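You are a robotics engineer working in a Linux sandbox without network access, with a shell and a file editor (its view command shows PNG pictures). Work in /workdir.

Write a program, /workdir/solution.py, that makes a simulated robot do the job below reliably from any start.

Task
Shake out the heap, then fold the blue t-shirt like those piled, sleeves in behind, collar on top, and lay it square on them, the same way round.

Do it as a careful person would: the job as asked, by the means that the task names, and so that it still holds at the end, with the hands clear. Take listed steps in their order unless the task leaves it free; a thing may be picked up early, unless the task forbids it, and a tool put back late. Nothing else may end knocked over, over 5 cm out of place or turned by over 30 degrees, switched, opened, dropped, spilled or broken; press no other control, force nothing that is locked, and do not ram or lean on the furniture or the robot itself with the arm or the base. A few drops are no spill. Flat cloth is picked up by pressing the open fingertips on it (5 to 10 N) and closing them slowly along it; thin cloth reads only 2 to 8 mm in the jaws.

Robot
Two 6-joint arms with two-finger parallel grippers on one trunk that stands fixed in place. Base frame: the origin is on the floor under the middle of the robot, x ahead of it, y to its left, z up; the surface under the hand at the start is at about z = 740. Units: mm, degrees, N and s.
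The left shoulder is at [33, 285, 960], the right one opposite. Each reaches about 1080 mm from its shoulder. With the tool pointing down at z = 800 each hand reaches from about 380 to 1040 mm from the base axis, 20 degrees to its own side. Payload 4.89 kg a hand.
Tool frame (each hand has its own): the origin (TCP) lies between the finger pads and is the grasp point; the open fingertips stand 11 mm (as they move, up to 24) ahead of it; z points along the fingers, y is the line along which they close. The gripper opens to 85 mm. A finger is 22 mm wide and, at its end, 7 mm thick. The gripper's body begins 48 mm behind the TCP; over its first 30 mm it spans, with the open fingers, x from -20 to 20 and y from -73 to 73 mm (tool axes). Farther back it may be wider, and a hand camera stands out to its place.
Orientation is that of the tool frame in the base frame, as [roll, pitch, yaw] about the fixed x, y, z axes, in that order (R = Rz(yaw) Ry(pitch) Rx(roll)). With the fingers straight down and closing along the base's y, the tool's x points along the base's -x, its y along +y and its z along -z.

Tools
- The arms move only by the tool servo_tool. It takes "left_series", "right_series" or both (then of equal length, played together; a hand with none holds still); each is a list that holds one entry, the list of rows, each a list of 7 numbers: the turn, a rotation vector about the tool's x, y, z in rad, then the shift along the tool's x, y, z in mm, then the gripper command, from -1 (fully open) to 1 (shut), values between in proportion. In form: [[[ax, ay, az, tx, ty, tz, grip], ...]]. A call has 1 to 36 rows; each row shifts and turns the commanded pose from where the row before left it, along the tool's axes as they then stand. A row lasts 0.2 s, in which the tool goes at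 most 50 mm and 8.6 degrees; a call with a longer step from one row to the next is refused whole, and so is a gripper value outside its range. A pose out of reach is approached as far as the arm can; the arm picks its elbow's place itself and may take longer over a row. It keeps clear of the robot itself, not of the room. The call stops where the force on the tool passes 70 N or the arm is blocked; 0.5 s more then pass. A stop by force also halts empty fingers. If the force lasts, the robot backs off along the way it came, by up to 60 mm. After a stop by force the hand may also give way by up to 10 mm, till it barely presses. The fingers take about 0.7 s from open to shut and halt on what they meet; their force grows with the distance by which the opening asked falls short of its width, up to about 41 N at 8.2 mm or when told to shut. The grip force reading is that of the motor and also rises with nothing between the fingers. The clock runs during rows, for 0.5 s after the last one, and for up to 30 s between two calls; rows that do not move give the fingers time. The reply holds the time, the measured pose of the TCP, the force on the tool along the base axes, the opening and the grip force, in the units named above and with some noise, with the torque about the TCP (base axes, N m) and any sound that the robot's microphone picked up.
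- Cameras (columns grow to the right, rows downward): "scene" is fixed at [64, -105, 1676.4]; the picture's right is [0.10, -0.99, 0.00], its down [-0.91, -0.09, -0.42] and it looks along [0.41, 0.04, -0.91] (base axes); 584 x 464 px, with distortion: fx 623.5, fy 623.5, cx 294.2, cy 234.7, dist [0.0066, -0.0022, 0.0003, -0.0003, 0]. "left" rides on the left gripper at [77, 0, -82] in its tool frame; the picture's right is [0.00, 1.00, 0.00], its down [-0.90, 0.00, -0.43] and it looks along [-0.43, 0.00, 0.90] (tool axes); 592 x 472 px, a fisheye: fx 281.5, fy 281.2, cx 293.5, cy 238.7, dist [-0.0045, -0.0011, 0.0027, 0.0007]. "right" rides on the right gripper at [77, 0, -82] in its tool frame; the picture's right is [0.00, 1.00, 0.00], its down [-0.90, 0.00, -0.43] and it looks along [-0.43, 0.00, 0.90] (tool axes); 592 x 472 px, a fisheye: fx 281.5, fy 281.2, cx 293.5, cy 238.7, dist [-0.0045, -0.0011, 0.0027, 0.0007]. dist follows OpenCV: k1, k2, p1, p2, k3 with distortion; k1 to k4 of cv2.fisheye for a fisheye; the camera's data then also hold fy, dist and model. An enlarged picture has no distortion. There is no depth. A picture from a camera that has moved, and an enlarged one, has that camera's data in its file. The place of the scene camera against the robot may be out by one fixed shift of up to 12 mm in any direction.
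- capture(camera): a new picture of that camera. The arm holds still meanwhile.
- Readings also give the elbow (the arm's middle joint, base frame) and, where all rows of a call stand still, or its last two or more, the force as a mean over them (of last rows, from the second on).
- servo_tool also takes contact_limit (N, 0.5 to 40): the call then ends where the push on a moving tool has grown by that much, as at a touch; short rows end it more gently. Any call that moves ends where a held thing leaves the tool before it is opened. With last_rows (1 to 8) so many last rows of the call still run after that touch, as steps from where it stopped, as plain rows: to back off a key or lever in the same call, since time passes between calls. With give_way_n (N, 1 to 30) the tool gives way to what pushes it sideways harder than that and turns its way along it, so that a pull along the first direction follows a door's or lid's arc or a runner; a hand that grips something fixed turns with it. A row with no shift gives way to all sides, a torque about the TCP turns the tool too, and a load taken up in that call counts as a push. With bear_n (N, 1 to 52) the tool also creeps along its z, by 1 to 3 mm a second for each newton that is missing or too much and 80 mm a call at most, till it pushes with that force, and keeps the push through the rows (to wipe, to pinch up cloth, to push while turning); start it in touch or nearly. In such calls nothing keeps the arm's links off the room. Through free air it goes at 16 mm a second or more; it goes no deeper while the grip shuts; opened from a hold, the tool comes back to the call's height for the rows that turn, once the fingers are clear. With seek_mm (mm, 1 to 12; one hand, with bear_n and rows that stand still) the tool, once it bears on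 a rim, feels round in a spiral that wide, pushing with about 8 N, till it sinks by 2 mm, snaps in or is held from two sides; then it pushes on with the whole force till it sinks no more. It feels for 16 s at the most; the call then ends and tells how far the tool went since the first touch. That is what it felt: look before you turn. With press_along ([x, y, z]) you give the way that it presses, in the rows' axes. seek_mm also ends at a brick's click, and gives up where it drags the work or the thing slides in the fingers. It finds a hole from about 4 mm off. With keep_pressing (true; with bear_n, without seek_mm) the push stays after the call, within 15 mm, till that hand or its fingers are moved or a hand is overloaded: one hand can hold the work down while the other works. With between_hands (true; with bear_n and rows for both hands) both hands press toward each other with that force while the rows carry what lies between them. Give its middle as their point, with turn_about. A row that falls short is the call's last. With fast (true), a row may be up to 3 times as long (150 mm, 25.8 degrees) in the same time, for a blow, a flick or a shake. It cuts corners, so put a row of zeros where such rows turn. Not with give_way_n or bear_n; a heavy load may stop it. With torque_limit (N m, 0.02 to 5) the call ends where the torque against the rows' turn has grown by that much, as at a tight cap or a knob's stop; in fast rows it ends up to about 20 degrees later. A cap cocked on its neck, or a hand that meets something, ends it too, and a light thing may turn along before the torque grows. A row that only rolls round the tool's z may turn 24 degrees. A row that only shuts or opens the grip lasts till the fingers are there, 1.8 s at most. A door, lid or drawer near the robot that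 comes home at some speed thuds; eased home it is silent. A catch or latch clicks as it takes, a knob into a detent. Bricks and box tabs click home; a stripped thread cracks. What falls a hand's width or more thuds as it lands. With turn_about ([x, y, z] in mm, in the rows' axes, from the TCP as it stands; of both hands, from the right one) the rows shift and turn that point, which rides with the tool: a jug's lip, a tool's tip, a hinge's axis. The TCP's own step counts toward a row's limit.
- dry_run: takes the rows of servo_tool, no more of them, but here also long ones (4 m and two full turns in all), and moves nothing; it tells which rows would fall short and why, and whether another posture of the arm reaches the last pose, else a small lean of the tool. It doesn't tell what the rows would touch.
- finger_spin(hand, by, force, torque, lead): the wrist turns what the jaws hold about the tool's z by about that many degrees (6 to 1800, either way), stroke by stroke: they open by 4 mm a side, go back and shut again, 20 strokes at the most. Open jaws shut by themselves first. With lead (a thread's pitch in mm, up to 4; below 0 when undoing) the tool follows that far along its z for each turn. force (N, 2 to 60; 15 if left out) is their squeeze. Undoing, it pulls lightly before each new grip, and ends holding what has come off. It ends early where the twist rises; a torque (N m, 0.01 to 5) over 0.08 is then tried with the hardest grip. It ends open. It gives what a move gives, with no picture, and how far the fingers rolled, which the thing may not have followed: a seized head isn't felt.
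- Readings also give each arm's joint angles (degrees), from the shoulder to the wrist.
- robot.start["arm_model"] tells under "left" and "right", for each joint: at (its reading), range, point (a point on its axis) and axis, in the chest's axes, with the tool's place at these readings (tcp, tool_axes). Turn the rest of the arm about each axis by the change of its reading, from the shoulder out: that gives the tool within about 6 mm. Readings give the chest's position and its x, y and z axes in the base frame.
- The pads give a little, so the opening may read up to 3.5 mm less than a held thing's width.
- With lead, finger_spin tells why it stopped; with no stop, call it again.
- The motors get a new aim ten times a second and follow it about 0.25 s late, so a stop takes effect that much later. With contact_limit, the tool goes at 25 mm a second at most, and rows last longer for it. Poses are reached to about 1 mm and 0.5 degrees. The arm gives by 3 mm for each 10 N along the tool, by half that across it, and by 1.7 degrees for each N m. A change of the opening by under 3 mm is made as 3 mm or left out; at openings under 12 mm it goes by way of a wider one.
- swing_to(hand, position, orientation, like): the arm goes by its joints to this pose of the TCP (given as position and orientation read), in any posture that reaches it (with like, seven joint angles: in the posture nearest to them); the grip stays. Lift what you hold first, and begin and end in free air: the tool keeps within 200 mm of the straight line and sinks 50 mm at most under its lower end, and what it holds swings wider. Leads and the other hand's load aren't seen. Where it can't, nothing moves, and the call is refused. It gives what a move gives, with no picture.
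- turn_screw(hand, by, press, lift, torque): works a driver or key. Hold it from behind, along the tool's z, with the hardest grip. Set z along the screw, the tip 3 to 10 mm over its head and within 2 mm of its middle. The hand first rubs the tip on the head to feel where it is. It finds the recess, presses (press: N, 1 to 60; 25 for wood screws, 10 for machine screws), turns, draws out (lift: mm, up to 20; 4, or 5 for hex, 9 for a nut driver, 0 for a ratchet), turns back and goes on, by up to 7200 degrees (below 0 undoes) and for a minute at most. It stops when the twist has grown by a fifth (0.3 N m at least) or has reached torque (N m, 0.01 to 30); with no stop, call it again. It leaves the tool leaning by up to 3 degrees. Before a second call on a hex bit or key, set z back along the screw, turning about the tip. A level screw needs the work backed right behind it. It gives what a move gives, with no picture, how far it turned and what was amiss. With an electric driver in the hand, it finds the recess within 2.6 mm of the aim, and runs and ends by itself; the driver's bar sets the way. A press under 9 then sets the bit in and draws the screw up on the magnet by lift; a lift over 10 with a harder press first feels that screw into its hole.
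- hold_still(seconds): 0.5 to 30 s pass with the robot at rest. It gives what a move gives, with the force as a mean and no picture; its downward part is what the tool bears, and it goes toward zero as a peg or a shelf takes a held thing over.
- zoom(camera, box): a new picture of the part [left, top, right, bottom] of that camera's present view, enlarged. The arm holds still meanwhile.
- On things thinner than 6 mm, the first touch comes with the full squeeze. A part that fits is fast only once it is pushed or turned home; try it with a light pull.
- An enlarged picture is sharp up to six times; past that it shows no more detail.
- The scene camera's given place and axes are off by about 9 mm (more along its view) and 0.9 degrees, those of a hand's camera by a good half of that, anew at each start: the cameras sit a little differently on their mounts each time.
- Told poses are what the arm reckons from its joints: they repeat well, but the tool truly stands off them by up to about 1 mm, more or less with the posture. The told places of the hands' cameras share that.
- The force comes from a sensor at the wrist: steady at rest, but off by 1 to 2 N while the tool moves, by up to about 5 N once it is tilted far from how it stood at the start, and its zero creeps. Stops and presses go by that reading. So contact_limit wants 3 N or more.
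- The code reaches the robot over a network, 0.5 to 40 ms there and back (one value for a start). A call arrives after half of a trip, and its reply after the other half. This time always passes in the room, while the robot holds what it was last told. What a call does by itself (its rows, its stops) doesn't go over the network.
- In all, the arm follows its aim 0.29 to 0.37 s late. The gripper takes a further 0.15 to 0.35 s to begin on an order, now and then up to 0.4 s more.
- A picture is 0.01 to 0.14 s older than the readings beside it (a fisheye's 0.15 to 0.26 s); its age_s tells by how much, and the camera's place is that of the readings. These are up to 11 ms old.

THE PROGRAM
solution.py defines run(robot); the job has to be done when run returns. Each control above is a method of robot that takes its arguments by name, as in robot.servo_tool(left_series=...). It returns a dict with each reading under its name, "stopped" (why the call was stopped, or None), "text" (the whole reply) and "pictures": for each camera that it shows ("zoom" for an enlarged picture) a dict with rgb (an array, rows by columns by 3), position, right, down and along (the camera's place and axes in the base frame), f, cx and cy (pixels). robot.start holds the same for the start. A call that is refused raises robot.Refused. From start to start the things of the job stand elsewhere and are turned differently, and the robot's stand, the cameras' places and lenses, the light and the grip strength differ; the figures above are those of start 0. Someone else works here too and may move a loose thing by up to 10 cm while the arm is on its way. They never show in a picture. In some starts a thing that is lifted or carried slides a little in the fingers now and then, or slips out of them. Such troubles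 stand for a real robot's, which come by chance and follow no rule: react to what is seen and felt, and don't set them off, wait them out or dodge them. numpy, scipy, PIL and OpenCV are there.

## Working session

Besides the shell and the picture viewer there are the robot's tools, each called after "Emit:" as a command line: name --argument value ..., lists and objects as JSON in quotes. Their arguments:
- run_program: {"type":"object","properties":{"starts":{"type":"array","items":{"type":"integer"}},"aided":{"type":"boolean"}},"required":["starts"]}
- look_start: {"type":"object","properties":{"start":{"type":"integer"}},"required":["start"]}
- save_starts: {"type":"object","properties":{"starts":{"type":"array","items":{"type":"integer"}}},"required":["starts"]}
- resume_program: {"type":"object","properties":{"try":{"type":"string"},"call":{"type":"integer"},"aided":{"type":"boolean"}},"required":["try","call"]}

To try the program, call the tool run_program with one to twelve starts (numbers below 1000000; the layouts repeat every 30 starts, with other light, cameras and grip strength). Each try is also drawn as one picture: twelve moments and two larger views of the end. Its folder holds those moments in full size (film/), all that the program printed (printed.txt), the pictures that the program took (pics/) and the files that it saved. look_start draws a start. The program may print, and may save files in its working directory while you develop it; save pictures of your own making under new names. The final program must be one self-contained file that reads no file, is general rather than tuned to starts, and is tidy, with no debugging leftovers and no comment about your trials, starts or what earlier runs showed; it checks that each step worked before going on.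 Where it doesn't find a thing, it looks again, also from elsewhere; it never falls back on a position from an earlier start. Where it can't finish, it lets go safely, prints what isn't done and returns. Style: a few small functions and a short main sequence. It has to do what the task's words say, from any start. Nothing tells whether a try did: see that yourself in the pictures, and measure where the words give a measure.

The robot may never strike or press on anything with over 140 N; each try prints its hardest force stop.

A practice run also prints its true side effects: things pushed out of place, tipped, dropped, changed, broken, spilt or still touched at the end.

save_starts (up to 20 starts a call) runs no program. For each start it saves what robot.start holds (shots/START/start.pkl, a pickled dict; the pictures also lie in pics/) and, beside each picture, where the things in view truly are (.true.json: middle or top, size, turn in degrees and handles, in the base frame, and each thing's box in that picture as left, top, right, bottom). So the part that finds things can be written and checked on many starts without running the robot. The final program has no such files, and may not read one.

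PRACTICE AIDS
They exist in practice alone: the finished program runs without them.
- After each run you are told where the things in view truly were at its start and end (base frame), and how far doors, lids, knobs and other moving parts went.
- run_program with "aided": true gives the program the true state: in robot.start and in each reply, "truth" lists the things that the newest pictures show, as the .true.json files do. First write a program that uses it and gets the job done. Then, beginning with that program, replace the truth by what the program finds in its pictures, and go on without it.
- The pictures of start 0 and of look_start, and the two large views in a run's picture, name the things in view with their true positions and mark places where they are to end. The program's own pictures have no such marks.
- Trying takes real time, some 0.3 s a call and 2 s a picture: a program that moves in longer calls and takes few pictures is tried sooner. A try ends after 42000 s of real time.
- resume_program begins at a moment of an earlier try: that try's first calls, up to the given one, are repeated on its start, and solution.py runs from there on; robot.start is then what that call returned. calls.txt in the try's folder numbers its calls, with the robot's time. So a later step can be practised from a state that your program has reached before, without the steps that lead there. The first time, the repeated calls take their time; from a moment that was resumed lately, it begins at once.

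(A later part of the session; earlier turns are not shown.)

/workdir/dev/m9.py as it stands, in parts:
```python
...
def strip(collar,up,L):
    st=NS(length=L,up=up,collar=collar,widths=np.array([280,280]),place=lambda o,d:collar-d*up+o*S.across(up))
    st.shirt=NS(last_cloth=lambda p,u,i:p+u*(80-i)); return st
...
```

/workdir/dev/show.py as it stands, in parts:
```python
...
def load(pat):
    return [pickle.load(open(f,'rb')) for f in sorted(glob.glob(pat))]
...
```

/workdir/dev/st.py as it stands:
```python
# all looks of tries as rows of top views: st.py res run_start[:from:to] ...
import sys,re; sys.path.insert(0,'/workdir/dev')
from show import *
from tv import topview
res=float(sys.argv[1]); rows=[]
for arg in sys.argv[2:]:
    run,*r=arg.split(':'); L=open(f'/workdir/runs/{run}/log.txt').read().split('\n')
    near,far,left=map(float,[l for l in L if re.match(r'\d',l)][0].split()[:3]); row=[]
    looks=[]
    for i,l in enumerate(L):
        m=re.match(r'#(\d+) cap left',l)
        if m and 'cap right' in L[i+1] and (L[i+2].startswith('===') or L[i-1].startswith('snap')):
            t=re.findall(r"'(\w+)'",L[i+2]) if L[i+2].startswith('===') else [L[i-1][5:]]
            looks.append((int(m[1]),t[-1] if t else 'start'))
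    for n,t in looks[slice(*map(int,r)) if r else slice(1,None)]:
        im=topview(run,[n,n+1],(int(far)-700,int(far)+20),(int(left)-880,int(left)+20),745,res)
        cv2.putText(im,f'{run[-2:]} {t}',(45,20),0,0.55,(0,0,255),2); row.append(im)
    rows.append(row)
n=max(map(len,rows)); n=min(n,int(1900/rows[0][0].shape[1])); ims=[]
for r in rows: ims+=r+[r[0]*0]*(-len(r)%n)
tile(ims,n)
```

```bash
cd /workdir; grep -v '^stretch' runs/030_start88/log.txt | cut -c1-200 | sed -n '48,200p' | grep -v 'cap left\|^200\|^[0-9]'
```

```text
#33 rows 3 t=63.2 (+1.3) real 47 |l [724 492 764] F[-0.6  0.1  6.4] w49.9 |r [ 390 -142  761] F[0.5 0.1 0.3] w50.4 
press left 737.3 6.0 right 736.7 0.2
#34 rows 3 t=64.4 (+1.2) real 60 |l [724 491 764] F[-0.8  1.6 12.5] w50.4 |r [ 390 -142  761] F[-2.1 -0.7  5.7] w50.4 
press left 736.7 12.1 right 734.3 5.6
#35 rows 10 t=67.8 (+3.4) real 152 |l [740 490 767] F[-4.8 -0.4 17. ] w4.8 |r [ 379 -135  764] F[ 5.7 -4.6 12.6] w5.1 
#36 rows 10 t=70.7 (+2.9) real 148 |l [ 319  508 1286] F[-0.5 -1.2 -0.4] w4.5 |r [ 323 -175 1289] F[-0.5  0.7 -0.8] w4.5 
#37 rows 1 t=71.5 (+0.8) real 41 |l [ 320  514 1294] F[-0.1 -1.2 -0.4] w4.5 |r [ 321 -212 1294] F[ 0.2  1.2 -0.7] w4.5 
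#38 rows 1 t=72.4 (+0.9) real 31 |l [ 319  514 1294] F[-0.5 -2.2 -0.6] w4.5 |r [ 320 -246 1294] F[-0.4  2.1 -0.6] w4.5 
#39 rows 1 t=73.3 (+0.9) real 29 |l [ 319  514 1294] F[-0.2 -2.7 -0.6] w4.5 |r [ 320 -261 1294] F[-0.4  2.7 -1.1] w4.5 
#40 rows 24 t=78.8 (+5.5) real 219 |l [776 544 778] F[-1.8 -1.4  1. ] w4.8 |r [ 779 -177  782] F[-1.   0.5 -0.1] w4.5 
#41 rows 8 t=81.7 (+2.9) real 84 |l [ 570  359 1104] F[ 0.  -0.3  0.1] w84.8 |r [ 570  -62 1104] F[-0.3 -0.7 -0.2] w85.1 
#43 cap right [[477, 75, 749], [793, -186, 746], [324, 40, 746], [787, 554, 755]] [457.0, 390.0, 742.0] 0.62
=== look ['survey', 'heap', 'tip', 'ends'] extent 764.32 area 212048
flank 1 score 0.9 share 1.0 [438.3 403.2] 137.81 corner 0.5 False letters 0.0
flank -1 score 0.41 share 0.53 [480.6 478.4] 96.45 corner 0.62 False letters 0.0
side {'left': array([377.6, 242.4]), 'right': array([ 794., -172.])} 54
#44 rows 7 t=84.4 (+2.7) real 23 |l [378 239 780] F[-1.   0.1  0.3] w49.9 |r [ 789 -168  778] F[-0.1  0.4  0.4] w50.4 
#45 rows 3 t=85.7 (+1.3) real 45 |l [380 240 764] F[-0.9 -1.5  8.1] w50.4 |r [ 792 -170  762] F[-0.4 -0.4  0.9] w50.4 
press left 737.8 7.8 right 738.0 0.5
#46 rows 3 t=87.0 (+1.3) real 49 |l [380 240 764] F[ 0.  -1.2 15.5] w50.9 |r [ 792 -170  762] F[-0.7 -0.4  4.2] w50.4 
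press left 737.8 15.2 right 735.7 3.8
#47 rows 10 t=89.6 (+2.6) real 120 |l [389 251 768] F[-1.6 -0.4  6.9] w3.5 |r [ 783 -179  765] F[-1.3 -1.3  3.9] w4.8 stopped in row 10 (left hand): the force on the tool passed its limit at 70 N (the
TROUBLE stopped in row 10 (left hand): the force on the tool passed its limit at 70 N (the readings are from after the stop); the commanded pose is now the measured one
snap trouble
#48 cap scene
#49 rows 3 t=91.7 (+2.1) real 68 |l [388 253 914] F[-0.3 -0.2  0.2] w39.7 |r [ 783 -181  914] F[ 0.5 -0.8 -0.1] w40.0 
#50 rows 4 t=93.8 (+2.1) real 6 |l [ 570  358 1104] F[-0.3 -0.1 -0.3] w85.1 |r [ 571  -60 1104] F[ 0.1 -0.5 -0.1] w85.1 
#52 cap right [[477, 80, 753], [785, -191, 744], [321, 67, 745], [772, 551, 757]] [448.0, 388.0, 742.0] 0.61
=== look ['survey', 'heap', 'tip', 'ends'] extent 758.76 area 209260
flank 1 score 0.84 share 0.93 [437.5 402.1] 138.04 corner 0.58 False letters 0.0
flank -1 score 0.46 share 0.58 [485.7 482.6] 96.17 corner 0.62 False letters 0.0
side {'left': array([385.5, 233.6]), 'right': array([ 770., -158.])} 54
#53 rows 7 t=96.4 (+2.6) real 19 |l [386 232 781] F[-0.5 -0.3  1.1] w49.9 |r [ 770 -159  780] F[-0.3  0.1 -0.1] w50.4 
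#54 rows 3 t=97.7 (+1.3) real 49 |l [386 233 764] F[-2.4  0.6 10.8] w50.9 |r [ 770 -158  762] F[-0.4 -0.5  2.5] w50.4 
press left 737.3 9.7 right 736.7 2.6
#55 rows 10 t=101.0 (+3.3) real 174 |l [399 243 767] F[-4.3  0.3 21.9] w4.0 |r [ 758 -169  765] F[0.8 1.7 4.9] w6.7 
#56 rows 9 t=103.7 (+2.7) real 112 |l [ 820  403 1286] F[ 0.2 -0.1 -0.5] w4.0 |r [ 778 -145 1289] F[ 0.3  0.7 -0.2] w6.4 
#57 rows 1 t=104.9 (+1.2) real 40 |l [ 820  402 1292] F[ 0.9 -1.7 -1.1] w4.0 |r [ 775 -181 1292] F[0.2 1.9 0. ] w6.4 
#58 rows 1 t=105.8 (+0.9) real 24 |l [ 819  402 1291] F[ 0.2 -3.8 -1. ] w4.0 |r [ 774 -194 1292] F[ 0.   3.7 -0.1] w6.4 
#59 rows 23 t=111.1 (+5.3) real 181 |l [369 455 777] F[-0.5 -3.7  0.5] w4.0 |r [ 314 -144  782] F[ 0.3  3.7 -0.2] w6.1 
#60 rows 8 t=114.0 (+2.9) real 87 |l [ 571  359 1104] F[-0.2 -0.1 -0.1] w85.1 |r [ 571  -61 1101] F[-0.3  0.1 -0.1] w85.1 
#62 cap right [[622, 39, 749], [288, -157, 747], [450, 342, 741], [845, 287, 741]] [524.0, 474.0, 742.0] 0.71
=== look ['survey', 'heap', 'tip', 'ends', 'side'] extent 734.47 area 246892
flank -1 score 0.88 share 0.98 [525.6 495.3] 83.15 corner 0.88 False letters 0.0
flank 1 score 0.72 share 0.91 [543.5 495.2] 88.5 corner 0.83 False letters 0.0
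side {'left': array([677.7, 419.6]), 'right': array([674., -54.])} 54
#63 rows 6 t=116.2 (+2.2) real 28 |l [679 419 780] F[-0.2  0.1  0.5] w50.4 |r [675 -52 780] F[-0.3 -0.2  0.2] w50.4 
#64 rows 3 t=117.5 (+1.3) real 57 |l [677 419 764] F[-0.8 -1.7  7.9] w50.4 |r [674 -54 764] F[-0.7 -0.3  7.1] w50.9 
press left 736.7 7.4 right 736.7 6.9
#65 rows 10 t=120.2 (+2.7) real 157 |l [694 419 766] F[-4.3  0.5 14.3] w4.5 |r [660 -53 767] F[ 2.7  1.3 13.4] w4.5 
#66 rows 9 t=122.7 (+2.5) real 132 |l [ 819  326 1286] F[ 0.5 -0.4 -1.7] w4.5 |r [ 783 -147 1284] F[ 0.4  0.  -0.2] w4.5 
#67 rows 1 t=123.6 (+0.9) real 37 |l [ 816  328 1292] F[ 0.8 -2.  -1.1] w4.5 |r [ 778 -181 1294] F[ 0.1  1.7 -0.3] w4.5 
#68 rows 23 t=128.9 (+5.3) real 207 |l [362 364 780] F[-0.4 -3.4  0.6] w4.5 |r [ 317 -149  779] F[1.6 2.6 2.5] w4.5 
#69 rows 8 t=132.4 (+3.5) real 76 |l [ 572  358 1103] F[-0.5 -0.2  0.2] w85.1 |r [ 575  -59 1100] F[-0.2 -0.2 -0.2] w85.1 
#71 cap right [[323, -61, 741], [684, -197, 747], [728, 294, 741], [491, 212, 751]] [468.0, 392.0, 742.0] 0.72
=== look ['survey', 'heap', 'tip', 'ends', 'side', 'side'] extent 707.11 area 251136
flank -1 score 0.84 share 1.0 [468.3 413.6] 94.61 corner 0.96 False letters 1356.0
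flank 1 score 0.55 share 0.72 [479.  419.7] 98.42 corner 1.0 False letters 1356.0
side {'left': array([632.8, 363.7]), 'right': array([ 684., -216.])} 54
#72 rows 7 t=135.1 (+2.7) real 26 |l [634 363 781] F[-0.3  0.   0.5] w50.4 |r [ 683 -216  780] F[ 0.  -0.4  0.5] w50.4 
#73 rows 3 t=136.3 (+1.2) real 43 |l [633 364 764] F[-0.6 -0.5  8.2] w50.9 |r [ 684 -216  763] F[-0.8  0.5  5.6] w50.4 
press left 736.7 7.7 right 736.7 5.1
#74 rows 10 t=139.0 (+2.7) real 101 |l [649 365 767] F[-4.8 -0.2 15.2] w4.5 |r [ 670 -217  766] F[ 1.3  0.7 10.8] w4.5 
#75 rows 9 t=141.5 (+2.5) real 101 |l [ 821  434 1285] F[ 0.4  0.  -1. ] w4.0 |r [ 777 -146 1286] F[0.5 0.8 0.2] w4.0 
#76 rows 1 t=142.4 (+0.9) real 32 |l [ 822  435 1292] F[ 0.  -1.7 -0.9] w4.0 |r [ 774 -181 1293] F[-0.3  1.8  0.3] w4.0 
#77 rows 1 t=143.3 (+0.9) real 32 |l [ 820  435 1291] F[ 0.  -3.1 -0.5] w4.0 |r [ 772 -195 1293] F[ 0.8  3.9 -0.4] w4.0 
#78 rows 23 t=148.7 (+5.4) real 187 |l [368 486 779] F[-0.6 -3.1  0.7] w4.0 |r [ 311 -146  781] F[0.1 2.5 0.2] w4.0 
#79 rows 8 t=151.3 (+2.6) real 53 |l [ 572  359 1102] F[-0.2  0.5 -0.2] w85.1 |r [ 573  -60 1101] F[ 0.3 -0.2  0. ] w85.1 
#81 cap right [[691, -123, 742], [335, -98, 744], [517, 369, 754], [765, 364, 741]] [496.0, 512.0, 742.0] 0.76
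=== look ['survey', 'heap', 'tip', 'ends', 'side', 'side', 'side'] extent 718.68 area 264320
flank -1 score 0.82 share 0.95 [487.7 530. ] 88.78 corner 1.0 True letters 0.0
flank 1 score 0.61 share 0.79 [ 436.6 -161.1] 262.76 corner 0.5 False letters 0.0
side {'left': array([662.1, 455.2]), 'right': array([ 651.1, -107.9])} 0
#82 rows 6 t=153.6 (+2.3) real 18 |l [664 454 780] F[-0.9  0.2  0.6] w50.4 |r [ 651 -106  779] F[0.3 0.1 0.4] w50.4 
#83 rows 3 t=154.9 (+1.3) real 35 |l [662 455 764] F[ 0.5 -0.1  6.1] w50.4 |r [ 651 -108  763] F[-0.4 -0.2  5. ] w50.4 
press left 736.7 5.5 right 736.7 4.6
#84 rows 10 t=157.5 (+2.6) real 96 |l [639 456 767] F[ 3.7 -0.3 13.4] w4.5 |r [ 629 -107  766] F[ 2.8 -0.3 10.1] w4.0 
#85 rows 9 t=160.0 (+2.5) real 76 |l [ 823  416 1283] F[ 1.1  0.3 -1.1] w4.5 |r [ 824 -143 1286] F[0.8 0.2 0.5] w4.0 
#86 rows 1 t=161.1 (+1.1) real 32 |l [ 823  418 1291] F[ 0.7  0.7 -0.3] w4.5 |r [ 824 -181 1289] F[0.6 0.6 0.3] w4.0 
#87 rows 1 t=161.9 (+0.8) real 24 |l [ 823  417 1291] F[ 0.8 -1.4 -1.3] w4.5 |r [ 822 -216 1291] F[0.5 1.4 0.1] w4.0 
#88 rows 1 t=162.8 (+0.9) real 19 |l [ 823  417 1291] F[ 0.8 -3.4 -1.1] w4.5 |r [ 824 -231 1290] F[0.2 3.2 0.4] w4.0 
#89 rows 25 t=168.6 (+5.8) real 187 |l [358 494 777] F[ 0.4 -3.3  0.5] w4.5 |r [ 349 -156  782] F[0.4 2.7 0.1] w4.0 
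#90 rows 7 t=171.9 (+3.3) real 65 |l [ 570  358 1105] F[-0.5 -0.1  0.3] w85.1 |r [ 572  -64 1103] F[-1.   0.  -0.3] w85.1 
#92 cap right [[356, -150, 746], [654, -139, 742], [777, 337, 746], [486, 370, 746]] [487.0, 513.0, 742.0] 0.75
=== look ['survey', 'heap', 'tip', 'ends', 'side', 'side', 'side', 'side'] extent 729.33 area 259208
tip [ 696. -120.] -60.26
#93 rows 9 t=174.6 (+2.7) real 7 |l [ 697 -119  779] F[-0.5 -0.2  0.4] w49.9 |r [ 599 -488 1144] F[ 0.  -0.1  0.1] w85.1 
#94 rows 3 t=175.9 (+1.3) real 29 |l [ 696 -120  763] F[ 0.  -0.7  6.7] w50.4 
press left 736.7 6.3
#95 rows 10 t=179.2 (+3.3) real 107 |l [ 710 -113  767] F[-3.3 -2.  11.2] w4.8 
#96 rows 22 t=184.8 (+5.6) real 155 |l [ 738  440 1552] F[ 0.6 -0.1 -1.2] w3.2 
#97 rows 14 t=188.3 (+3.5) real 93 |l [ 385 -160  780] F[-1.   1.1  1. ] w3.2 
#98 rows 15 t=193.5 (+5.2) real 51 |l [ 571  358 1103] F[-0.2 -0.3  0.4] w84.8 |r [ 571  -62 1103] F[-0.1 -0.3 -0.3] w85.1 
#100 cap right [[585, 101, 742], [387, -123, 744], [620, 297, 751], [593, 421, 741]] [823.0, 363.0, 747.0] 0.43
=== look ['survey', 'heap', 'tip', 'ends', 'side', 'side', 'side', 'side', 'tip'] extent 745.75 area 149464
flank 1 score 0.57 share 0.77 [778.4 484.9] 72.24 corner 0.5 False letters 640.0
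flank -1 score -0.47 share 0.3 [794.7 440. ] 10.88 corner 0.0 False letters 80.0
ends {'left': array([730., 468.]), 'right': array([ 382., -146.])}
#101 rows 7 t=196.9 (+3.4) real 53 |l [731 468 781] F[-0.3 -0.4  0.6] w49.9 |r [ 382 -147  780] F[-0.1 -0.2  0.4] w50.4 
#102 rows 3 t=198.1 (+1.2) real 48 |l [730 468 764] F[-1.4 -0.2  7.5] w49.9 |r [ 382 -146  761] F[-0.1  0.3  1.7] w50.4 
press left 736.7 6.9 right 736.7 1.3
#103 rows 3 t=199.4 (+1.3) real 47 |l [730 468 764] F[-2.  -0.9 14.2] w50.9 |r [ 382 -146  761] F[-3.5 -1.   9.1] w50.9 
press left 736.3 13.6 right 734.7 8.7
#104 rows 10 t=202.7 (+3.3) real 132 |l [744 462 767] F[-5.2  2.2 17.1] w5.6 |r [ 371 -139  764] F[ 5.1 -4.2 10. ] w4.8 
#105 rows 9 t=205.7 (+3.0) real 109 |l [ 320  501 1286] F[-0.2 -0.7 -0.3] w4.8 |r [ 323 -175 1290] F[ 0.6  0.6 -0.9] w4.8 
#106 rows 1 t=206.6 (+0.9) real 30 |l [ 320  500 1293] F[-0.5 -1.6 -0.7] w4.8 |r [ 320 -209 1293] F[-0.1  1.1 -1. ] w4.8 
#107 rows 1 t=207.5 (+0.9) real 30 |l [ 320  500 1294] F[-0.8 -1.7 -0.2] w4.8 |r [ 320 -225 1294] F[ 0.   0.9 -0.7] w4.8 
#108 rows 1 t=208.4 (+0.9) real 31 |l [ 319  500 1294] F[-0.3 -2.  -0.2] w4.8 |r [ 320 -240 1294] F[-0.3  1.9 -0.8] w4.8 
#109 rows 1 t=209.2 (+0.8) real 29 |l [ 319  500 1294] F[-0.4 -2.6 -0.1] w4.8 |r [ 320 -254 1294] F[-0.2  2.  -0.5] w4.8 
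#110 rows 24 t=215.0 (+5.8) real 183 |l [775 545 778] F[-1.4 -1.4  2.2] w5.1 |r [ 778 -174  781] F[-0.5  0.4  0.1] w4.8 
#111 rows 8 t=217.9 (+2.9) real 60 |l [ 570  359 1104] F[-0.5  0.1  0.6] w85.1 |r [ 570  -62 1105] F[ 0.5 -0.2 -0.2] w85.1 
#113 cap right [[466, 31, 745], [762, -151, 742], [422, 210, 745], [601, 522, 751]] [648.0, 511.0, 742.0] 0.56
=== look ['survey', 'heap', 'tip', 'ends', 'side', 'side', 'side', 'side', 'tip', 'ends'] extent 762.21 area 193548
flank -1 score 0.4 share 0.4 [674.1 -65.4] 265.14 corner 0.75 False letters 0.0
flank 1 score 0.34 share 0.33 [615.5 445.7] 113.56 corner 0.62 False letters 0.0
ends {'left': array([602., 506.]), 'right': array([ 782., -158.])}
#114 rows 7 t=220.4 (+2.5) real 18 |l [600 503 780] F[-0.8 -0.4  0.9] w49.9 |r [ 779 -157  777] F[-0.1 -0.2  0.4] w49.9 
#115 rows 3 t=221.7 (+1.3) real 27 |l [604 504 764] F[-0.8  0.2  7.6] w50.9 |r [ 781 -158  761] F[-0.3 -0.1  0.5] w49.9 
press left 737.8 6.7 right 736.9 0.1
#116 rows 3 t=223.0 (+1.3) real 31 |l [604 504 764] F[ 1.3 -0.9 11.3] w51.2 |r [ 782 -157  761] F[-0.7 -0.4  3.8] w50.4 
press left 737.4 10.4 right 734.5 3.4
#117 rows 10 t=224.1 (+1.1) real 31 |l [605 504 766] F[0.5 0.2 5.5] w39.7 |r [ 782 -158  762] F[-0.8  0.7  2.8] w38.1 stopped in row 3 (left hand): the held thing left the tool; the commanded pose is 
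TROUBLE stopped in row 3 (left hand): the held thing left the tool; the commanded pose is now the measured one
snap trouble
#118 cap scene
#119 rows 3 t=226.1 (+2.0) real 31 |l [606 504 911] F[-0.5 -0.6 -0.2] w39.2 |r [ 781 -157  913] F[ 0.1  0.3 -0.5] w40.8 
#120 rows 4 t=228.2 (+2.1) real 6 |l [ 571  357 1104] F[-0.5 -0.5 -0.3] w84.8 |r [ 570  -62 1104] F[ 0.5 -0.2 -0.2] w85.1 
#122 cap right [[466, 31, 745], [762, -151, 742], [422, 210, 745], [600, 522, 751]] [647.0, 512.0, 742.0] 0.56
=== look ['survey', 'heap', 'tip', 'ends', 'side', 'side', 'side', 'side', 'tip', 'ends'] extent 766.85 area 195416
flank -1 score 0.46 share 0.65 [523.5 -33.2] 235.99 corner 0.79 False letters 0.0
flank 1 score 0.2 share 0.28 [668.9 498.7] 110.91 corner 0.58 False letters 0.0
ends {'left': array([608., 510.]), 'right': array([ 782., -152.])}
#123 rows 7 t=230.8 (+2.6) real 6 |l [609 508 780] F[-0.6 -0.6  0.5] w50.9 |r [ 782 -152  780] F[ 0.2  0.1 -0.1] w49.9 
#124 rows 3 t=232.9 (+2.1) real 52 |l [610 507 766] F[ 1.  -0.1  9.8] w40.8 |r [ 782 -152  762] F[1.  0.3 2.2] w50.4 
press left 738.0 9.3 right 736.8 2.3
```

```bash
cd /workdir; for s in 61 69 74 86; do grep -h 'finished' runs/030_start$s/log.txt; done; python dev/st.py 3 030_start61 030_start69 030_start74 030_start86
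```

```text
finished ['survey', 'heap', 'tip', 'ends', 'side', 'side', 'near side', 'far side', 'half', 'pile'] 6539.8
finished ['survey', 'heap', 'tip', 'ends', 'side', 'side', 'near side', 'far side', 'half', 'pile'] 6599.84
finished ['survey', 'heap', 'tip', 'ends', 'ends', 'side', 'side', 'near side', 'far side', 'half', 'pile'] 7090.26
finished ['survey', 'heap', 'tip', 'ends', 'ends', 'side', 'side', 'near side', 'far side', 'half', 'pile'] 7068.68
```

View /workdir/out/m.png

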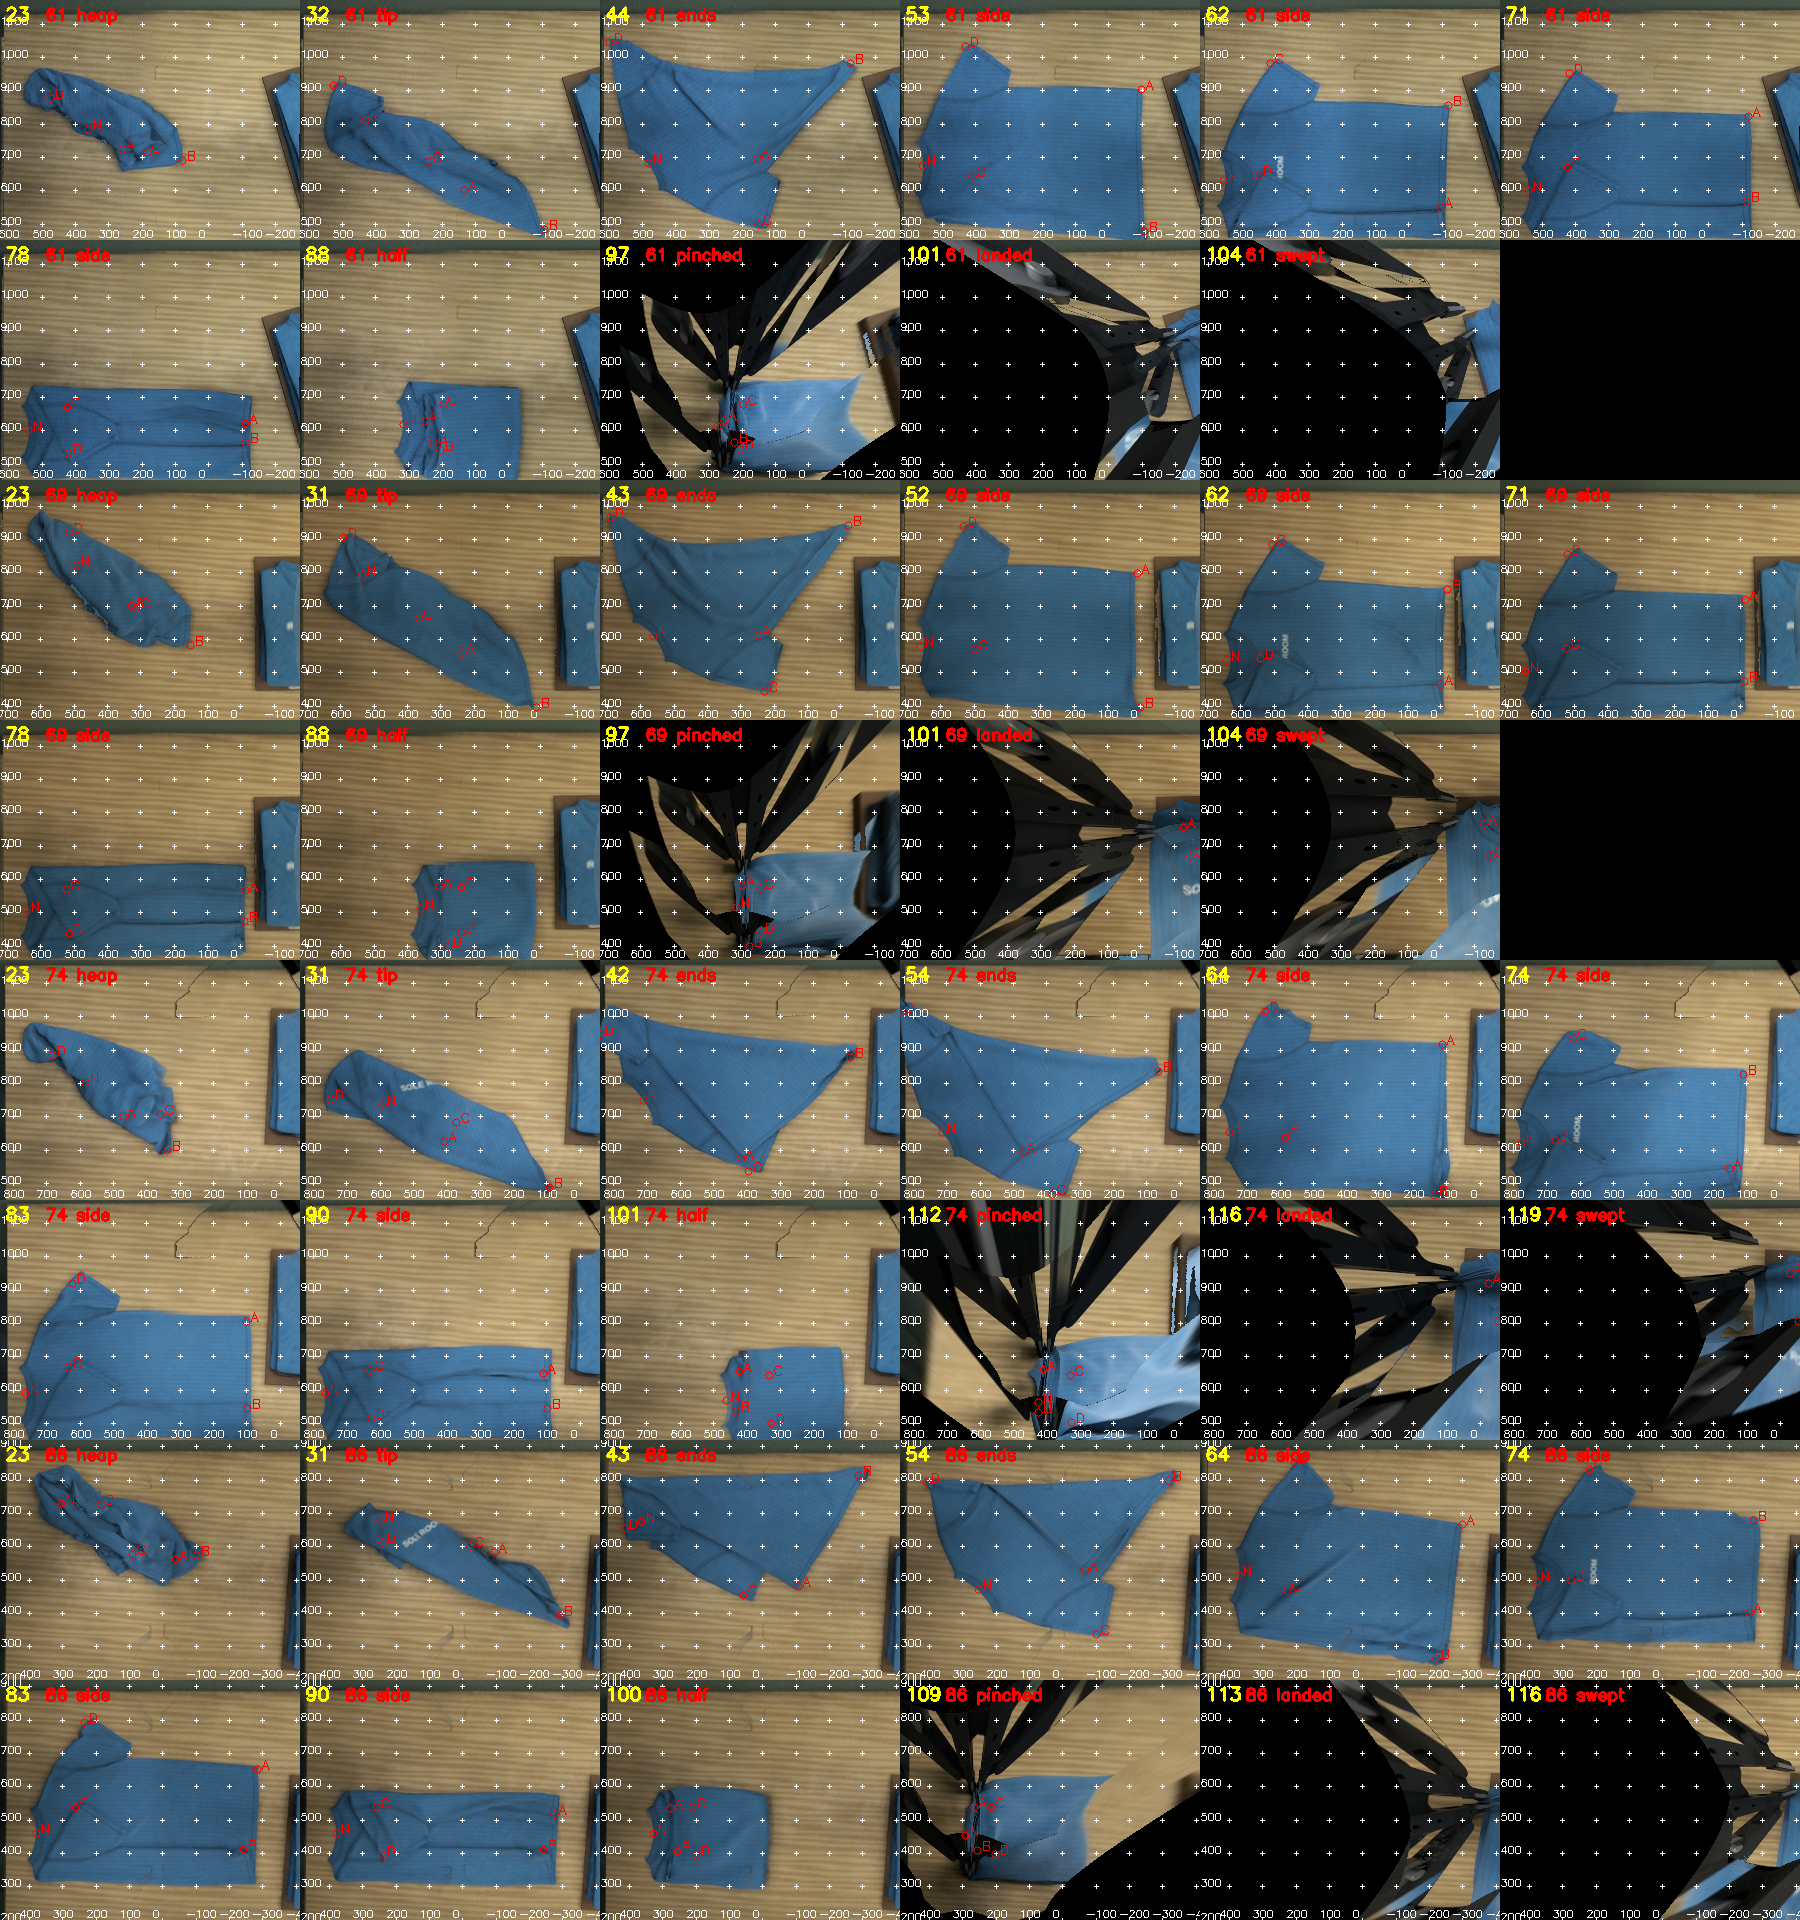

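```bash
cd /workdir; ls runs | sed 's/_start.*//' | uniq -c | tr '\n' ' '; echo; for d in runs/0*; do if [ -f $d/log.txt ]; then f=$(grep -h '^finished' $d/log.txt | tail -1); [ -n "$f" ] && echo "$d $f"; fi; done | cut -c1-220 | tr -d "'"
```

```text
      1 004       6 005      12 006      10 007      10 008      10 009       1 010       1 011       1 012       1 013       1 014       1 015      12 016       6 017       6 018       3 019       3 020       6 021       1 022       1 023       1 024       6 025       1 026       1 027       1 028       6 029       6 030 
runs/016_start30 finished [heap, tip, trouble, trouble, trouble] 3317.01
runs/016_start31 finished [heap, tip, ends, tip, ends, tip, ends, tip, ends, tip, ends] 9660.44
runs/016_start33 finished [heap, tip, ends, tip, ends, trouble, tip, ends, tip, ends, trouble] 8503.36
runs/016_start34 finished [heap, tip, ends, tip, ends, tip, ends, tip, ends, tip, ends] 9615.61
runs/016_start39 finished [heap, tip, ends, flank, flank, sides, pile] 7146.7
runs/016_start42 finished [heap, tip, ends, flank, flank, sides, pile] 6702.06
runs/016_start44 finished [heap, tip, ends, tip, ends, tip, ends, tip, ends, tip, ends] 10436.31
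runs/016_start45 finished [heap, tip, trouble, trouble, trouble] 2974.01
runs/016_start49 finished [heap, tip, ends, flank, flank, sides, pile] 6691.35
runs/016_start52 finished [heap, tip, trouble, tip, trouble, tip, ends, tip, ends, flank, flank] 10216.18
runs/016_start54 finished [heap, tip, trouble, trouble, trouble] 4472.38
runs/016_start56 finished [heap, tip, ends, flank, sides, trouble, trouble, trouble] 5805.39
runs/017_start33 finished [heap, tip, ends, side, tip, ends, tip, ends, tip] 7692.58
runs/017_start39 finished [heap, tip, ends, side, side, side, near side, side, near side, side] 7899.02
runs/017_start42 finished [heap, tip, ends, tip, ends, tip, ends, tip, ends, tip] 7755.57
runs/017_start49 finished [heap, tip, ends, side, near side, far side, half, pile] 7074.93
runs/017_start54 finished [heap, tip, ends, trouble, side, side, side, side, tip, ends] 7771.66
runs/017_start56 finished [heap, tip, ends, tip, ends, side, near side, far side, half, trouble, trouble, trouble] 7250.51
runs/018_start33 finished [heap, tip, ends, ends, side, near side, side, side, side, near side, side] 7406.83
runs/018_start34 finished [heap, tip, ends, side, side, side, side, tip, ends, ends] 7346.86
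runs/018_start39 finished [heap, tip, ends, side, side, side, side, tip, ends, ends] 7299.44
runs/018_start42 finished [heap, tip, ends, side, side, side, side, tip, ends, side, near side, side] 7992.64
runs/018_start49 finished [heap, tip, ends, ends, ends, tip, ends, side, near side, far side, half, pile] 8432.61
runs/018_start56 finished [heap, tip, ends, ends, trouble, side, side, side, side, tip] 7088.94
runs/021_start31 finished [survey, heap, tip, ends, side, side, near side, far side, half, astray, trouble] 7298.98
runs/021_start33 finished [survey, heap, tip, ends, side, side, near side, far side, half, astray, trouble] 6486.5
runs/021_start34 finished [survey, heap, tip, ends, side, side, near side, far side, half, astray, heap] 7052.48
runs/021_start42 finished [survey, heap, tip, ends, side, side, near side, far side, half, astray, heap] 7245.34
runs/021_start49 finished [survey, heap, tip, ends, side, side, near side, far side, half, astray, trouble] 6963.25
runs/021_start56 finished [survey, heap, tip, ends, side, side, near side, far side, half, astray, heap] 7232.74
runs/030_start61 finished [survey, heap, tip, ends, side, side, near side, far side, half, pile] 6539.8
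runs/030_start69 finished [survey, heap, tip, ends, side, side, near side, far side, half, pile] 6599.84
runs/030_start74 finished [survey, heap, tip, ends, ends, side, side, near side, far side, half, pile] 7090.26
runs/030_start84 finished [survey, heap, tip, ends, ends, ends, tip, ends, ends, ends, tip, ends] 7790.74
runs/030_start86 finished [survey, heap, tip, ends, ends, side, side, near side, far side, half, pile] 7068.68
runs/030_start88 finished [survey, heap, tip, ends, side, side, side, side, tip, ends, ends, side] 7510.46
```

```bash
cd /workdir; ls runs/030_start86 | head -20; ls runs/030_start86 | tail -22; python - <<'E'
import pickle,glob
for s in (61,69,74,86):
    f=sorted(glob.glob(f'/workdir/runs/030_start{s}/c*_right.pkl'))
    for g in f[-3:]:
        print(g, pickle.load(open(g,'rb'))['truth'])
E
```

```text
c002_left.pkl
c003_right.pkl
c006_left.pkl
c008_left.pkl
c011_right.pkl
c013_right.pkl
c014_right.pkl
c016_left.pkl
c017_right.pkl
c022_left.pkl
c023_right.pkl
c030_left.pkl
c031_right.pkl
c042_left.pkl
c043_right.pkl
c053_left.pkl
c054_right.pkl
c063_left.pkl
c064_right.pkl
c073_left.pkl
c100_right.pkl
c102_right.pkl
c103_left.pkl
c108_left.pkl
c109_right.pkl
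c112_left.pkl
c113_right.pkl
c115_left.pkl
c116_right.pkl
c118_scene.pkl
c119_left.pkl
c120_right.pkl
c122_right.pkl
c124_right.pkl
calls.txt
film
film.png
log.txt
pics
printed.txt
solution.py
texts.txt
/workdir/runs/030_start61/c108_right.pkl {'name': 'blue works t-shirt', 'centre': [779.0, -369.0, 800.0], 'corners': [[600.0, -279.0, 814.0], [685.0, -538.0, 796.0], [970.0, -436.0, 808.0], [903.0, -189.0, 806.0]], 'top_z': 836.0, 'own_corners': [[904.0, -305.0, 797.0], [873.0, -376.0, 796.0], [773.0, -318.0, 802.0], [850.0, -397.0, 795.0]], 'lies_open': 0.27, 'neck': [943.0, -317.0, 789.0]}
/workdir/runs/030_start61/c110_right.pkl {'name': 'blue works t-shirt', 'centre': [779.0, -369.0, 800.0], 'corners': [[600.0, -279.0, 814.0], [685.0, -538.0, 796.0], [970.0, -436.0, 808.0], [903.0, -189.0, 806.0]], 'top_z': 836.0, 'own_corners': [[904.0, -305.0, 797.0], [873.0, -376.0, 796.0], [773.0, -318.0, 802.0], [850.0, -397.0, 795.0]], 'lies_open': 0.27, 'neck': [943.0, -317.0, 789.0]}
/workdir/runs/030_start61/c112_right.pkl {'name': 'blue works t-shirt', 'centre': [779.0, -369.0, 800.0], 'corners': [[600.0, -279.0, 814.0], [685.0, -538.0, 796.0], [970.0, -436.0, 808.0], [903.0, -189.0, 806.0]], 'top_z': 836.0, 'own_corners': [[904.0, -305.0, 797.0], [873.0, -376.0, 796.0], [773.0, -318.0, 802.0], [850.0, -397.0, 795.0]], 'lies_open': 0.27, 'neck': [943.0, -317.0, 789.0]}
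/workdir/runs/030_start69/c108_right.pkl {'name': 'blue works t-shirt', 'centre': [633.0, -209.0, 799.0], 'corners': [[469.0, -76.0, 796.0], [496.0, -362.0, 798.0], [813.0, -325.0, 803.0], [792.0, -64.0, 790.0]], 'top_z': 826.0, 'own_corners': [[766.0, -130.0, 796.0], [743.0, -314.0, 799.0], [670.0, -149.0, 811.0], [681.0, -258.0, 805.0]], 'lies_open': 0.28, 'neck': [811.0, -195.0, 789.0]}
/workdir/runs/030_start69/c110_right.pkl {'name': 'blue works t-shirt', 'centre': [633.0, -209.0, 799.0], 'corners': [[469.0, -76.0, 796.0], [496.0, -362.0, 798.0], [813.0, -325.0, 803.0], [792.0, -64.0, 790.0]], 'top_z': 826.0, 'own_corners': [[766.0, -130.0, 796.0], [743.0, -314.0, 799.0], [670.0, -149.0, 811.0], [681.0, -258.0, 805.0]], 'lies_open': 0.28, 'neck': [811.0, -195.0, 789.0]}
/workdir/runs/030_start69/c112_right.pkl {'name': 'blue works t-shirt', 'centre': [633.0, -209.0, 799.0], 'corners': [[469.0, -76.0, 796.0], [496.0, -362.0, 798.0], [813.0, -325.0, 803.0], [792.0, -64.0, 790.0]], 'top_z': 826.0, 'own_corners': [[766.0, -130.0, 796.0], [743.0, -314.0, 799.0], [670.0, -149.0, 811.0], [681.0, -258.0, 805.0]], 'lies_open': 0.28, 'neck': [811.0, -195.0, 789.0]}
/workdir/runs/030_start74/c123_right.pkl {'name': 'blue works t-shirt', 'centre': [789.0, -113.0, 799.0], 'corners': [[640.0, 26.0, 812.0], [642.0, -246.0, 801.0], [950.0, -240.0, 799.0], [949.0, 40.0, 791.0]], 'top_z': 835.0, 'own_corners': [[949.0, -32.0, 798.0], [932.0, -165.0, 792.0], [805.0, -54.0, 806.0], [820.0, -173.0, 797.0]], 'lies_open': 0.27, 'neck': [953.0, -139.0, 795.0]}
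/workdir/runs/030_start74/c125_right.pkl {'name': 'blue works t-shirt', 'centre': [789.0, -113.0, 799.0], 'corners': [[640.0, 26.0, 812.0], [642.0, -246.0, 801.0], [950.0, -240.0, 799.0], [949.0, 40.0, 791.0]], 'top_z': 835.0, 'own_corners': [[949.0, -32.0, 798.0], [932.0, -165.0, 792.0], [805.0, -54.0, 806.0], [820.0, -173.0, 797.0]], 'lies_open': 0.27, 'neck': [953.0, -139.0, 795.0]}
/workdir/runs/030_start74/c127_right.pkl {'name': 'blue works t-shirt', 'centre': [789.0, -113.0, 799.0], 'corners': [[640.0, 26.0, 812.0], [642.0, -246.0, 801.0], [950.0, -240.0, 799.0], [949.0, 40.0, 791.0]], 'top_z': 835.0, 'own_corners': [[949.0, -32.0, 798.0], [932.0, -165.0, 792.0], [805.0, -54.0, 806.0], [820.0, -173.0, 797.0]], 'lies_open': 0.27, 'neck': [953.0, -139.0, 795.0]}
/workdir/runs/030_start86/c120_right.pkl {'name': 'blue works t-shirt', 'centre': [417.0, -519.0, 801.0], 'corners': [[258.0, -642.0, 791.0], [571.0, -654.0, 791.0], [597.0, -398.0, 791.0], [295.0, -365.0, 796.0]], 'top_z': 833.0, 'own_corners': [[579.0, -454.0, 796.0], [503.0, -582.0, 799.0], [419.0, -475.0, 798.0], [449.0, -562.0, 792.0]], 'lies_open': 0.27, 'neck': [586.0, -544.0, 793.0]}
/workdir/runs/030_start86/c122_right.pkl {'name': 'blue works t-shirt', 'centre': [417.0, -519.0, 801.0], 'corners': [[258.0, -642.0, 791.0], [571.0, -654.0, 791.0], [597.0, -398.0, 791.0], [295.0, -365.0, 796.0]], 'top_z': 833.0, 'own_corners': [[579.0, -454.0, 796.0], [503.0, -582.0, 799.0], [419.0, -475.0, 798.0], [449.0, -562.0, 792.0]], 'lies_open': 0.27, 'neck': [586.0, -544.0, 793.0]}
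/workdir/runs/030_start86/c124_right.pkl {'name': 'blue works t-shirt', 'centre': [417.0, -519.0, 801.0], 'corners': [[258.0, -642.0, 791.0], [571.0, -654.0, 791.0], [597.0, -398.0, 791.0], [295.0, -365.0, 796.0]], 'top_z': 833.0, 'own_corners': [[579.0, -454.0, 796.0], [503.0, -582.0, 799.0], [419.0, -475.0, 798.0], [449.0, -562.0, 792.0]], 'lies_open': 0.27, 'neck': [586.0, -544.0, 793.0]}
```

```bash
cd /workdir; python - <<'E'
import re,glob,numpy as np
rows=[]
for f in sorted(glob.glob('runs/0[23]*/log.txt')):
    L=open(f).read().split('\n'); n=0
    for i,l in enumerate(L):
        if l.startswith('press'):
            n+=1
            if not L[i+1].startswith('#') : continue
            if i+2<len(L) and L[i+2].startswith('press'): continue
            for m in re.finditer(r'\|(\w) \[\s*(\S+)\s+(\S+)\s+(\S+)\] F\[\s*(\S+)\s+(\S+)\s+(\S+?)\s*\] w(\S+)',L[i+1]):
                h=m[1]; x,y,z,fx,fy,fz,w=map(float,m.groups()[1:])
                rows.append((fz,h,round(np.hypot(x-60,y-(420 if h=='l' else -420))),x,y,n,w,f[5:16],'STOP' if 'stopped' in L[i+1] else ''))
            n=0
rows.sort(reverse=True)
for r in rows[:25]: print(r)
print([r for r in rows if r[-1]])
for lo,hi in((300,400),(400,450),(450,500),(500,600),(600,750),(750,850),(850,950),(950,1100)):
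    v=[r[0] for r in rows if lo<=r[2]<hi]; print(lo,hi,len(v),np.round(np.percentile(v,[0,50,100]),1) if v else '')
E
grep -A12 '^#47' runs/030_start88/texts.txt | cut -c1-400; grep -A22 '^#46' runs/030_start88/texts.txt | grep -i 'joint\|orient'
```

```text
(42.8, 'l', 424, 480.0, 364.0, 2, 3.1, '030_start84', '')
(29.7, 'l', 804, 454.0, -281.0, 1, 12.6, '021_start49', '')
(21.9, 'l', 382, 399.0, 243.0, 1, 4.0, '030_start88', '')
(18.8, 'l', 502, 562.0, 408.0, 2, 3.5, '030_start84', '')
(18.7, 'l', 600, 652.0, 321.0, 2, 4.8, '021_start56', '')
(18.2, 'l', 618, 672.0, 334.0, 2, 4.7, '030_start86', '')
(17.3, 'l', 570, 623.0, 511.0, 2, 5.6, '030_start88', '')
(17.1, 'l', 685, 744.0, 462.0, 2, 5.6, '030_start88', '')
(17.0, 'l', 684, 740.0, 490.0, 2, 4.8, '030_start88', '')
(16.9, 'l', 535, 580.0, 296.0, 1, 6.7, '021_start49', '')
(16.4, 'r', 769, 340.0, 296.0, 1, 6.7, '021_start49', '')
(15.9, 'l', 679, 738.0, 381.0, 1, 5.2, '030_start84', '')
(15.8, 'l', 707, 692.0, 103.0, 2, 4.1, '030_start61', '')
(15.5, 'r', 696, 486.0, 131.0, 2, 7.7, '030_start74', '')
(15.5, 'l', 533, 574.0, 280.0, 1, 4.7, '021_start33', '')
(15.4, 'l', 816, 822.0, 712.0, 2, 4.4, '021_start34', '')
(15.4, 'l', 480, 540.0, 403.0, 1, 4.9, '030_start84', '')
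(15.2, 'l', 592, 649.0, 365.0, 1, 4.5, '030_start88', '')
(15.0, 'l', 715, 651.0, 17.0, 1, 8.0, '022_start42', '')
(14.9, 'r', 539, 421.0, -20.0, 1, 6.0, '021_start42', '')
(14.6, 'l', 607, 648.0, 270.0, 1, 4.4, '021_start42', '')
(14.5, 'r', 863, 875.0, -136.0, 3, 3.7, '021_start49', '')
(14.3, 'l', 747, 582.0, -115.0, 1, 7.1, '021_start56', '')
(14.3, 'l', 634, 694.0, 419.0, 1, 4.5, '030_start88', '')
(14.3, 'l', 626, 657.0, 608.0, 1, 3.5, '030_start69', '')
[(6.9, 'l', 370, 389.0, 251.0, 2, 3.5, '030_start88', 'STOP'), (5.5, 'l', 551, 605.0, 504.0, 2, 39.7, '030_start88', 'STOP'), (3.9, 'r', 762, 783.0, -179.0, 2, 4.8, '030_start88', 'STOP'), (2.8, 'r', 768, 782.0, -158.0, 2, 38.1, '030_start88', 'STOP')]
300 400 11 [ 3.1 10.5 21.9]
400 450 6 [ 3.4  9.1 42.8]
450 500 6 [ 4.7 11.6 15.4]
500 600 36 [ 5.5 12.4 18.8]
600 750 78 [ 3.4 11.  18.7]
750 850 44 [ 2.8 10.2 29.7]
850 950 19 [ 4.3  8.2 14.5]
950 1100 12 [ 4.2  8.8 13. ]
#47
time: 89.6
left_position: [389.3, 251.2, 767.5]
left_orientation: [-179.9, -6.2, 135.3]
left_force: [-1.6, -0.4, 6.9]
left_torque: [0.08, -0.17, -0.03]
left_grip_width: 3.5
left_grasp_force: 7.5
left_joint angles: [8.4, 14.4, 0.0, 140.5, 149.9, 93.6, -36.2]
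left_elbow: [164.2, 398.2, 1372.1]
right_position: [782.6, -178.7, 764.9]
right_orientation: [-179.6, -6.7, -45.1]
right_force: [-1.3, -1.3, 3.9]
left_orientation: [-179.8, -5.7, 135.1]
left_joint angles: [10.1, 14.7, 0.0, 141.3, 151.2, 93.1, -34.7]
right_orientation: [-180.0, -6.7, -44.9]
right_joint angles: [10.6, 51.5, 0.0, 74.3, 129.6, 95.5, -124.6]
left joints allow a turn about the tool's z of: [140.0, -210.0]
right joints allow a turn about the tool's z of: [300.0, -50.0]
```

```bash
cd /workdir; python - <<'E'
import re,glob
for f in sorted(glob.glob('runs/01[678]*/log.txt')+glob.glob('runs/0[23]*/log.txt')):
    out=[]
    for l in open(f):
        m=re.match(r"=== look \[(.*)\].*area (\d+)",l)
        if m: out.append(f"{m[1].split(', ')[-1].strip(chr(39))}:{int(m[2])//1000}")
    if len(out)>3: print(f[5:16],' '.join(out[1:]))
E
```

```text
016_start30 heap:80 tip:92 trouble:230 trouble:232
016_start31 heap:80 tip:97 ends:211 tip:102 ends:211 tip:98 ends:200 tip:110 ends:202 tip:104
016_start33 heap:75 tip:87 ends:181 tip:86 ends:172 trouble:174 tip:96 ends:246 tip:119 ends:199
016_start34 heap:82 tip:87 ends:212 tip:82 ends:204 tip:80 ends:199 tip:98 ends:194 tip:106
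016_start39 heap:100 tip:116 ends:213 flank:285 flank:290 sides:171
016_start42 heap:85 tip:129 ends:231 flank:301 flank:316 sides:181
016_start44 heap:77 tip:89 ends:146 tip:101 ends:214 tip:103 ends:112 tip:102 ends:207 tip:100
016_start45 heap:93 tip:116 trouble:191 trouble:191
016_start49 heap:79 tip:109 ends:222 flank:292 flank:305 sides:186
016_start52 heap:82 tip:104 trouble:179 tip:91 trouble:269 tip:88 ends:165 tip:97 ends:201 flank:260
016_start54 heap:81 tip:90 trouble:220 trouble:194
016_start56 heap:85 tip:100 ends:253 flank:284 sides:186
017_start33 heap:76 tip:85 ends:201 side:242 tip:116 ends:188 tip:105 ends:142
017_start39 heap:101 tip:108 ends:218 side:278 side:289 side:292 near side:266 side:287 near side:266
017_start42 heap:84 tip:115 ends:200 tip:126 ends:211 tip:89 ends:203 tip:94 ends:184
017_start49 heap:77 tip:89 ends:222 side:277 near side:267 far side:191 half:100
017_start54 heap:83 tip:84 ends:221 trouble:223 side:275 side:284 side:275 side:271 tip:105
017_start56 heap:82 tip:134 ends:192 tip:117 ends:242 side:294 near side:263 far side:188 half:98 trouble:9 trouble:10
018_start33 heap:78 tip:130 ends:182 ends:190 side:298 near side:267 side:265 side:268 side:269 near side:267
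018_start34 heap:79 tip:95 ends:204 side:292 side:259 side:259 side:256 tip:122 ends:194
018_start39 heap:94 tip:136 ends:220 side:292 side:264 side:262 side:259 tip:119 ends:196
018_start42 heap:86 tip:142 ends:237 side:306 side:274 side:277 side:275 tip:118 ends:241 side:303 near side:277
018_start49 heap:79 tip:147 ends:220 ends:202 ends:143 tip:125 ends:202 side:315 near side:275 far side:189 half:103
018_start56 heap:89 tip:129 ends:203 ends:232 trouble:227 side:294 side:267 side:262 side:262
021_start31 heap:79 tip:130 ends:218 side:296 side:279 near side:262 far side:182 half:95 astray:60
021_start33 heap:75 tip:130 ends:204 side:292 side:281 near side:260 far side:181 half:98 astray:21
021_start34 heap:75 tip:125 ends:213 side:280 side:263 near side:255 far side:182 half:99
021_start42 heap:91 tip:139 ends:228 side:295 side:289 near side:263 far side:177 half:93
021_start49 heap:82 tip:128 ends:206 side:297 side:284 near side:261 far side:182 half:97 astray:40
021_start56 heap:88 tip:112 ends:232 side:284 side:276 near side:257 far side:183 half:96
030_start61 heap:74 tip:120 ends:226 side:298 side:283 near side:266 far side:179 half:103
030_start69 heap:97 tip:148 ends:216 side:288 side:272 near side:262 far side:184 half:104
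030_start74 heap:84 tip:125 ends:196 ends:225 side:301 side:279 near side:265 far side:183 half:98
030_start84 heap:78 tip:120 ends:191 ends:215 ends:132 tip:118 ends:138 ends:114 ends:133 tip:120
030_start86 heap:89 tip:91 ends:191 ends:227 side:289 side:279 near side:259 far side:183 half:101
030_start88 heap:77 tip:121 ends:212 ends:209 side:246 side:251 side:264 side:259 tip:149 ends:193 ends:195 ends:217
```

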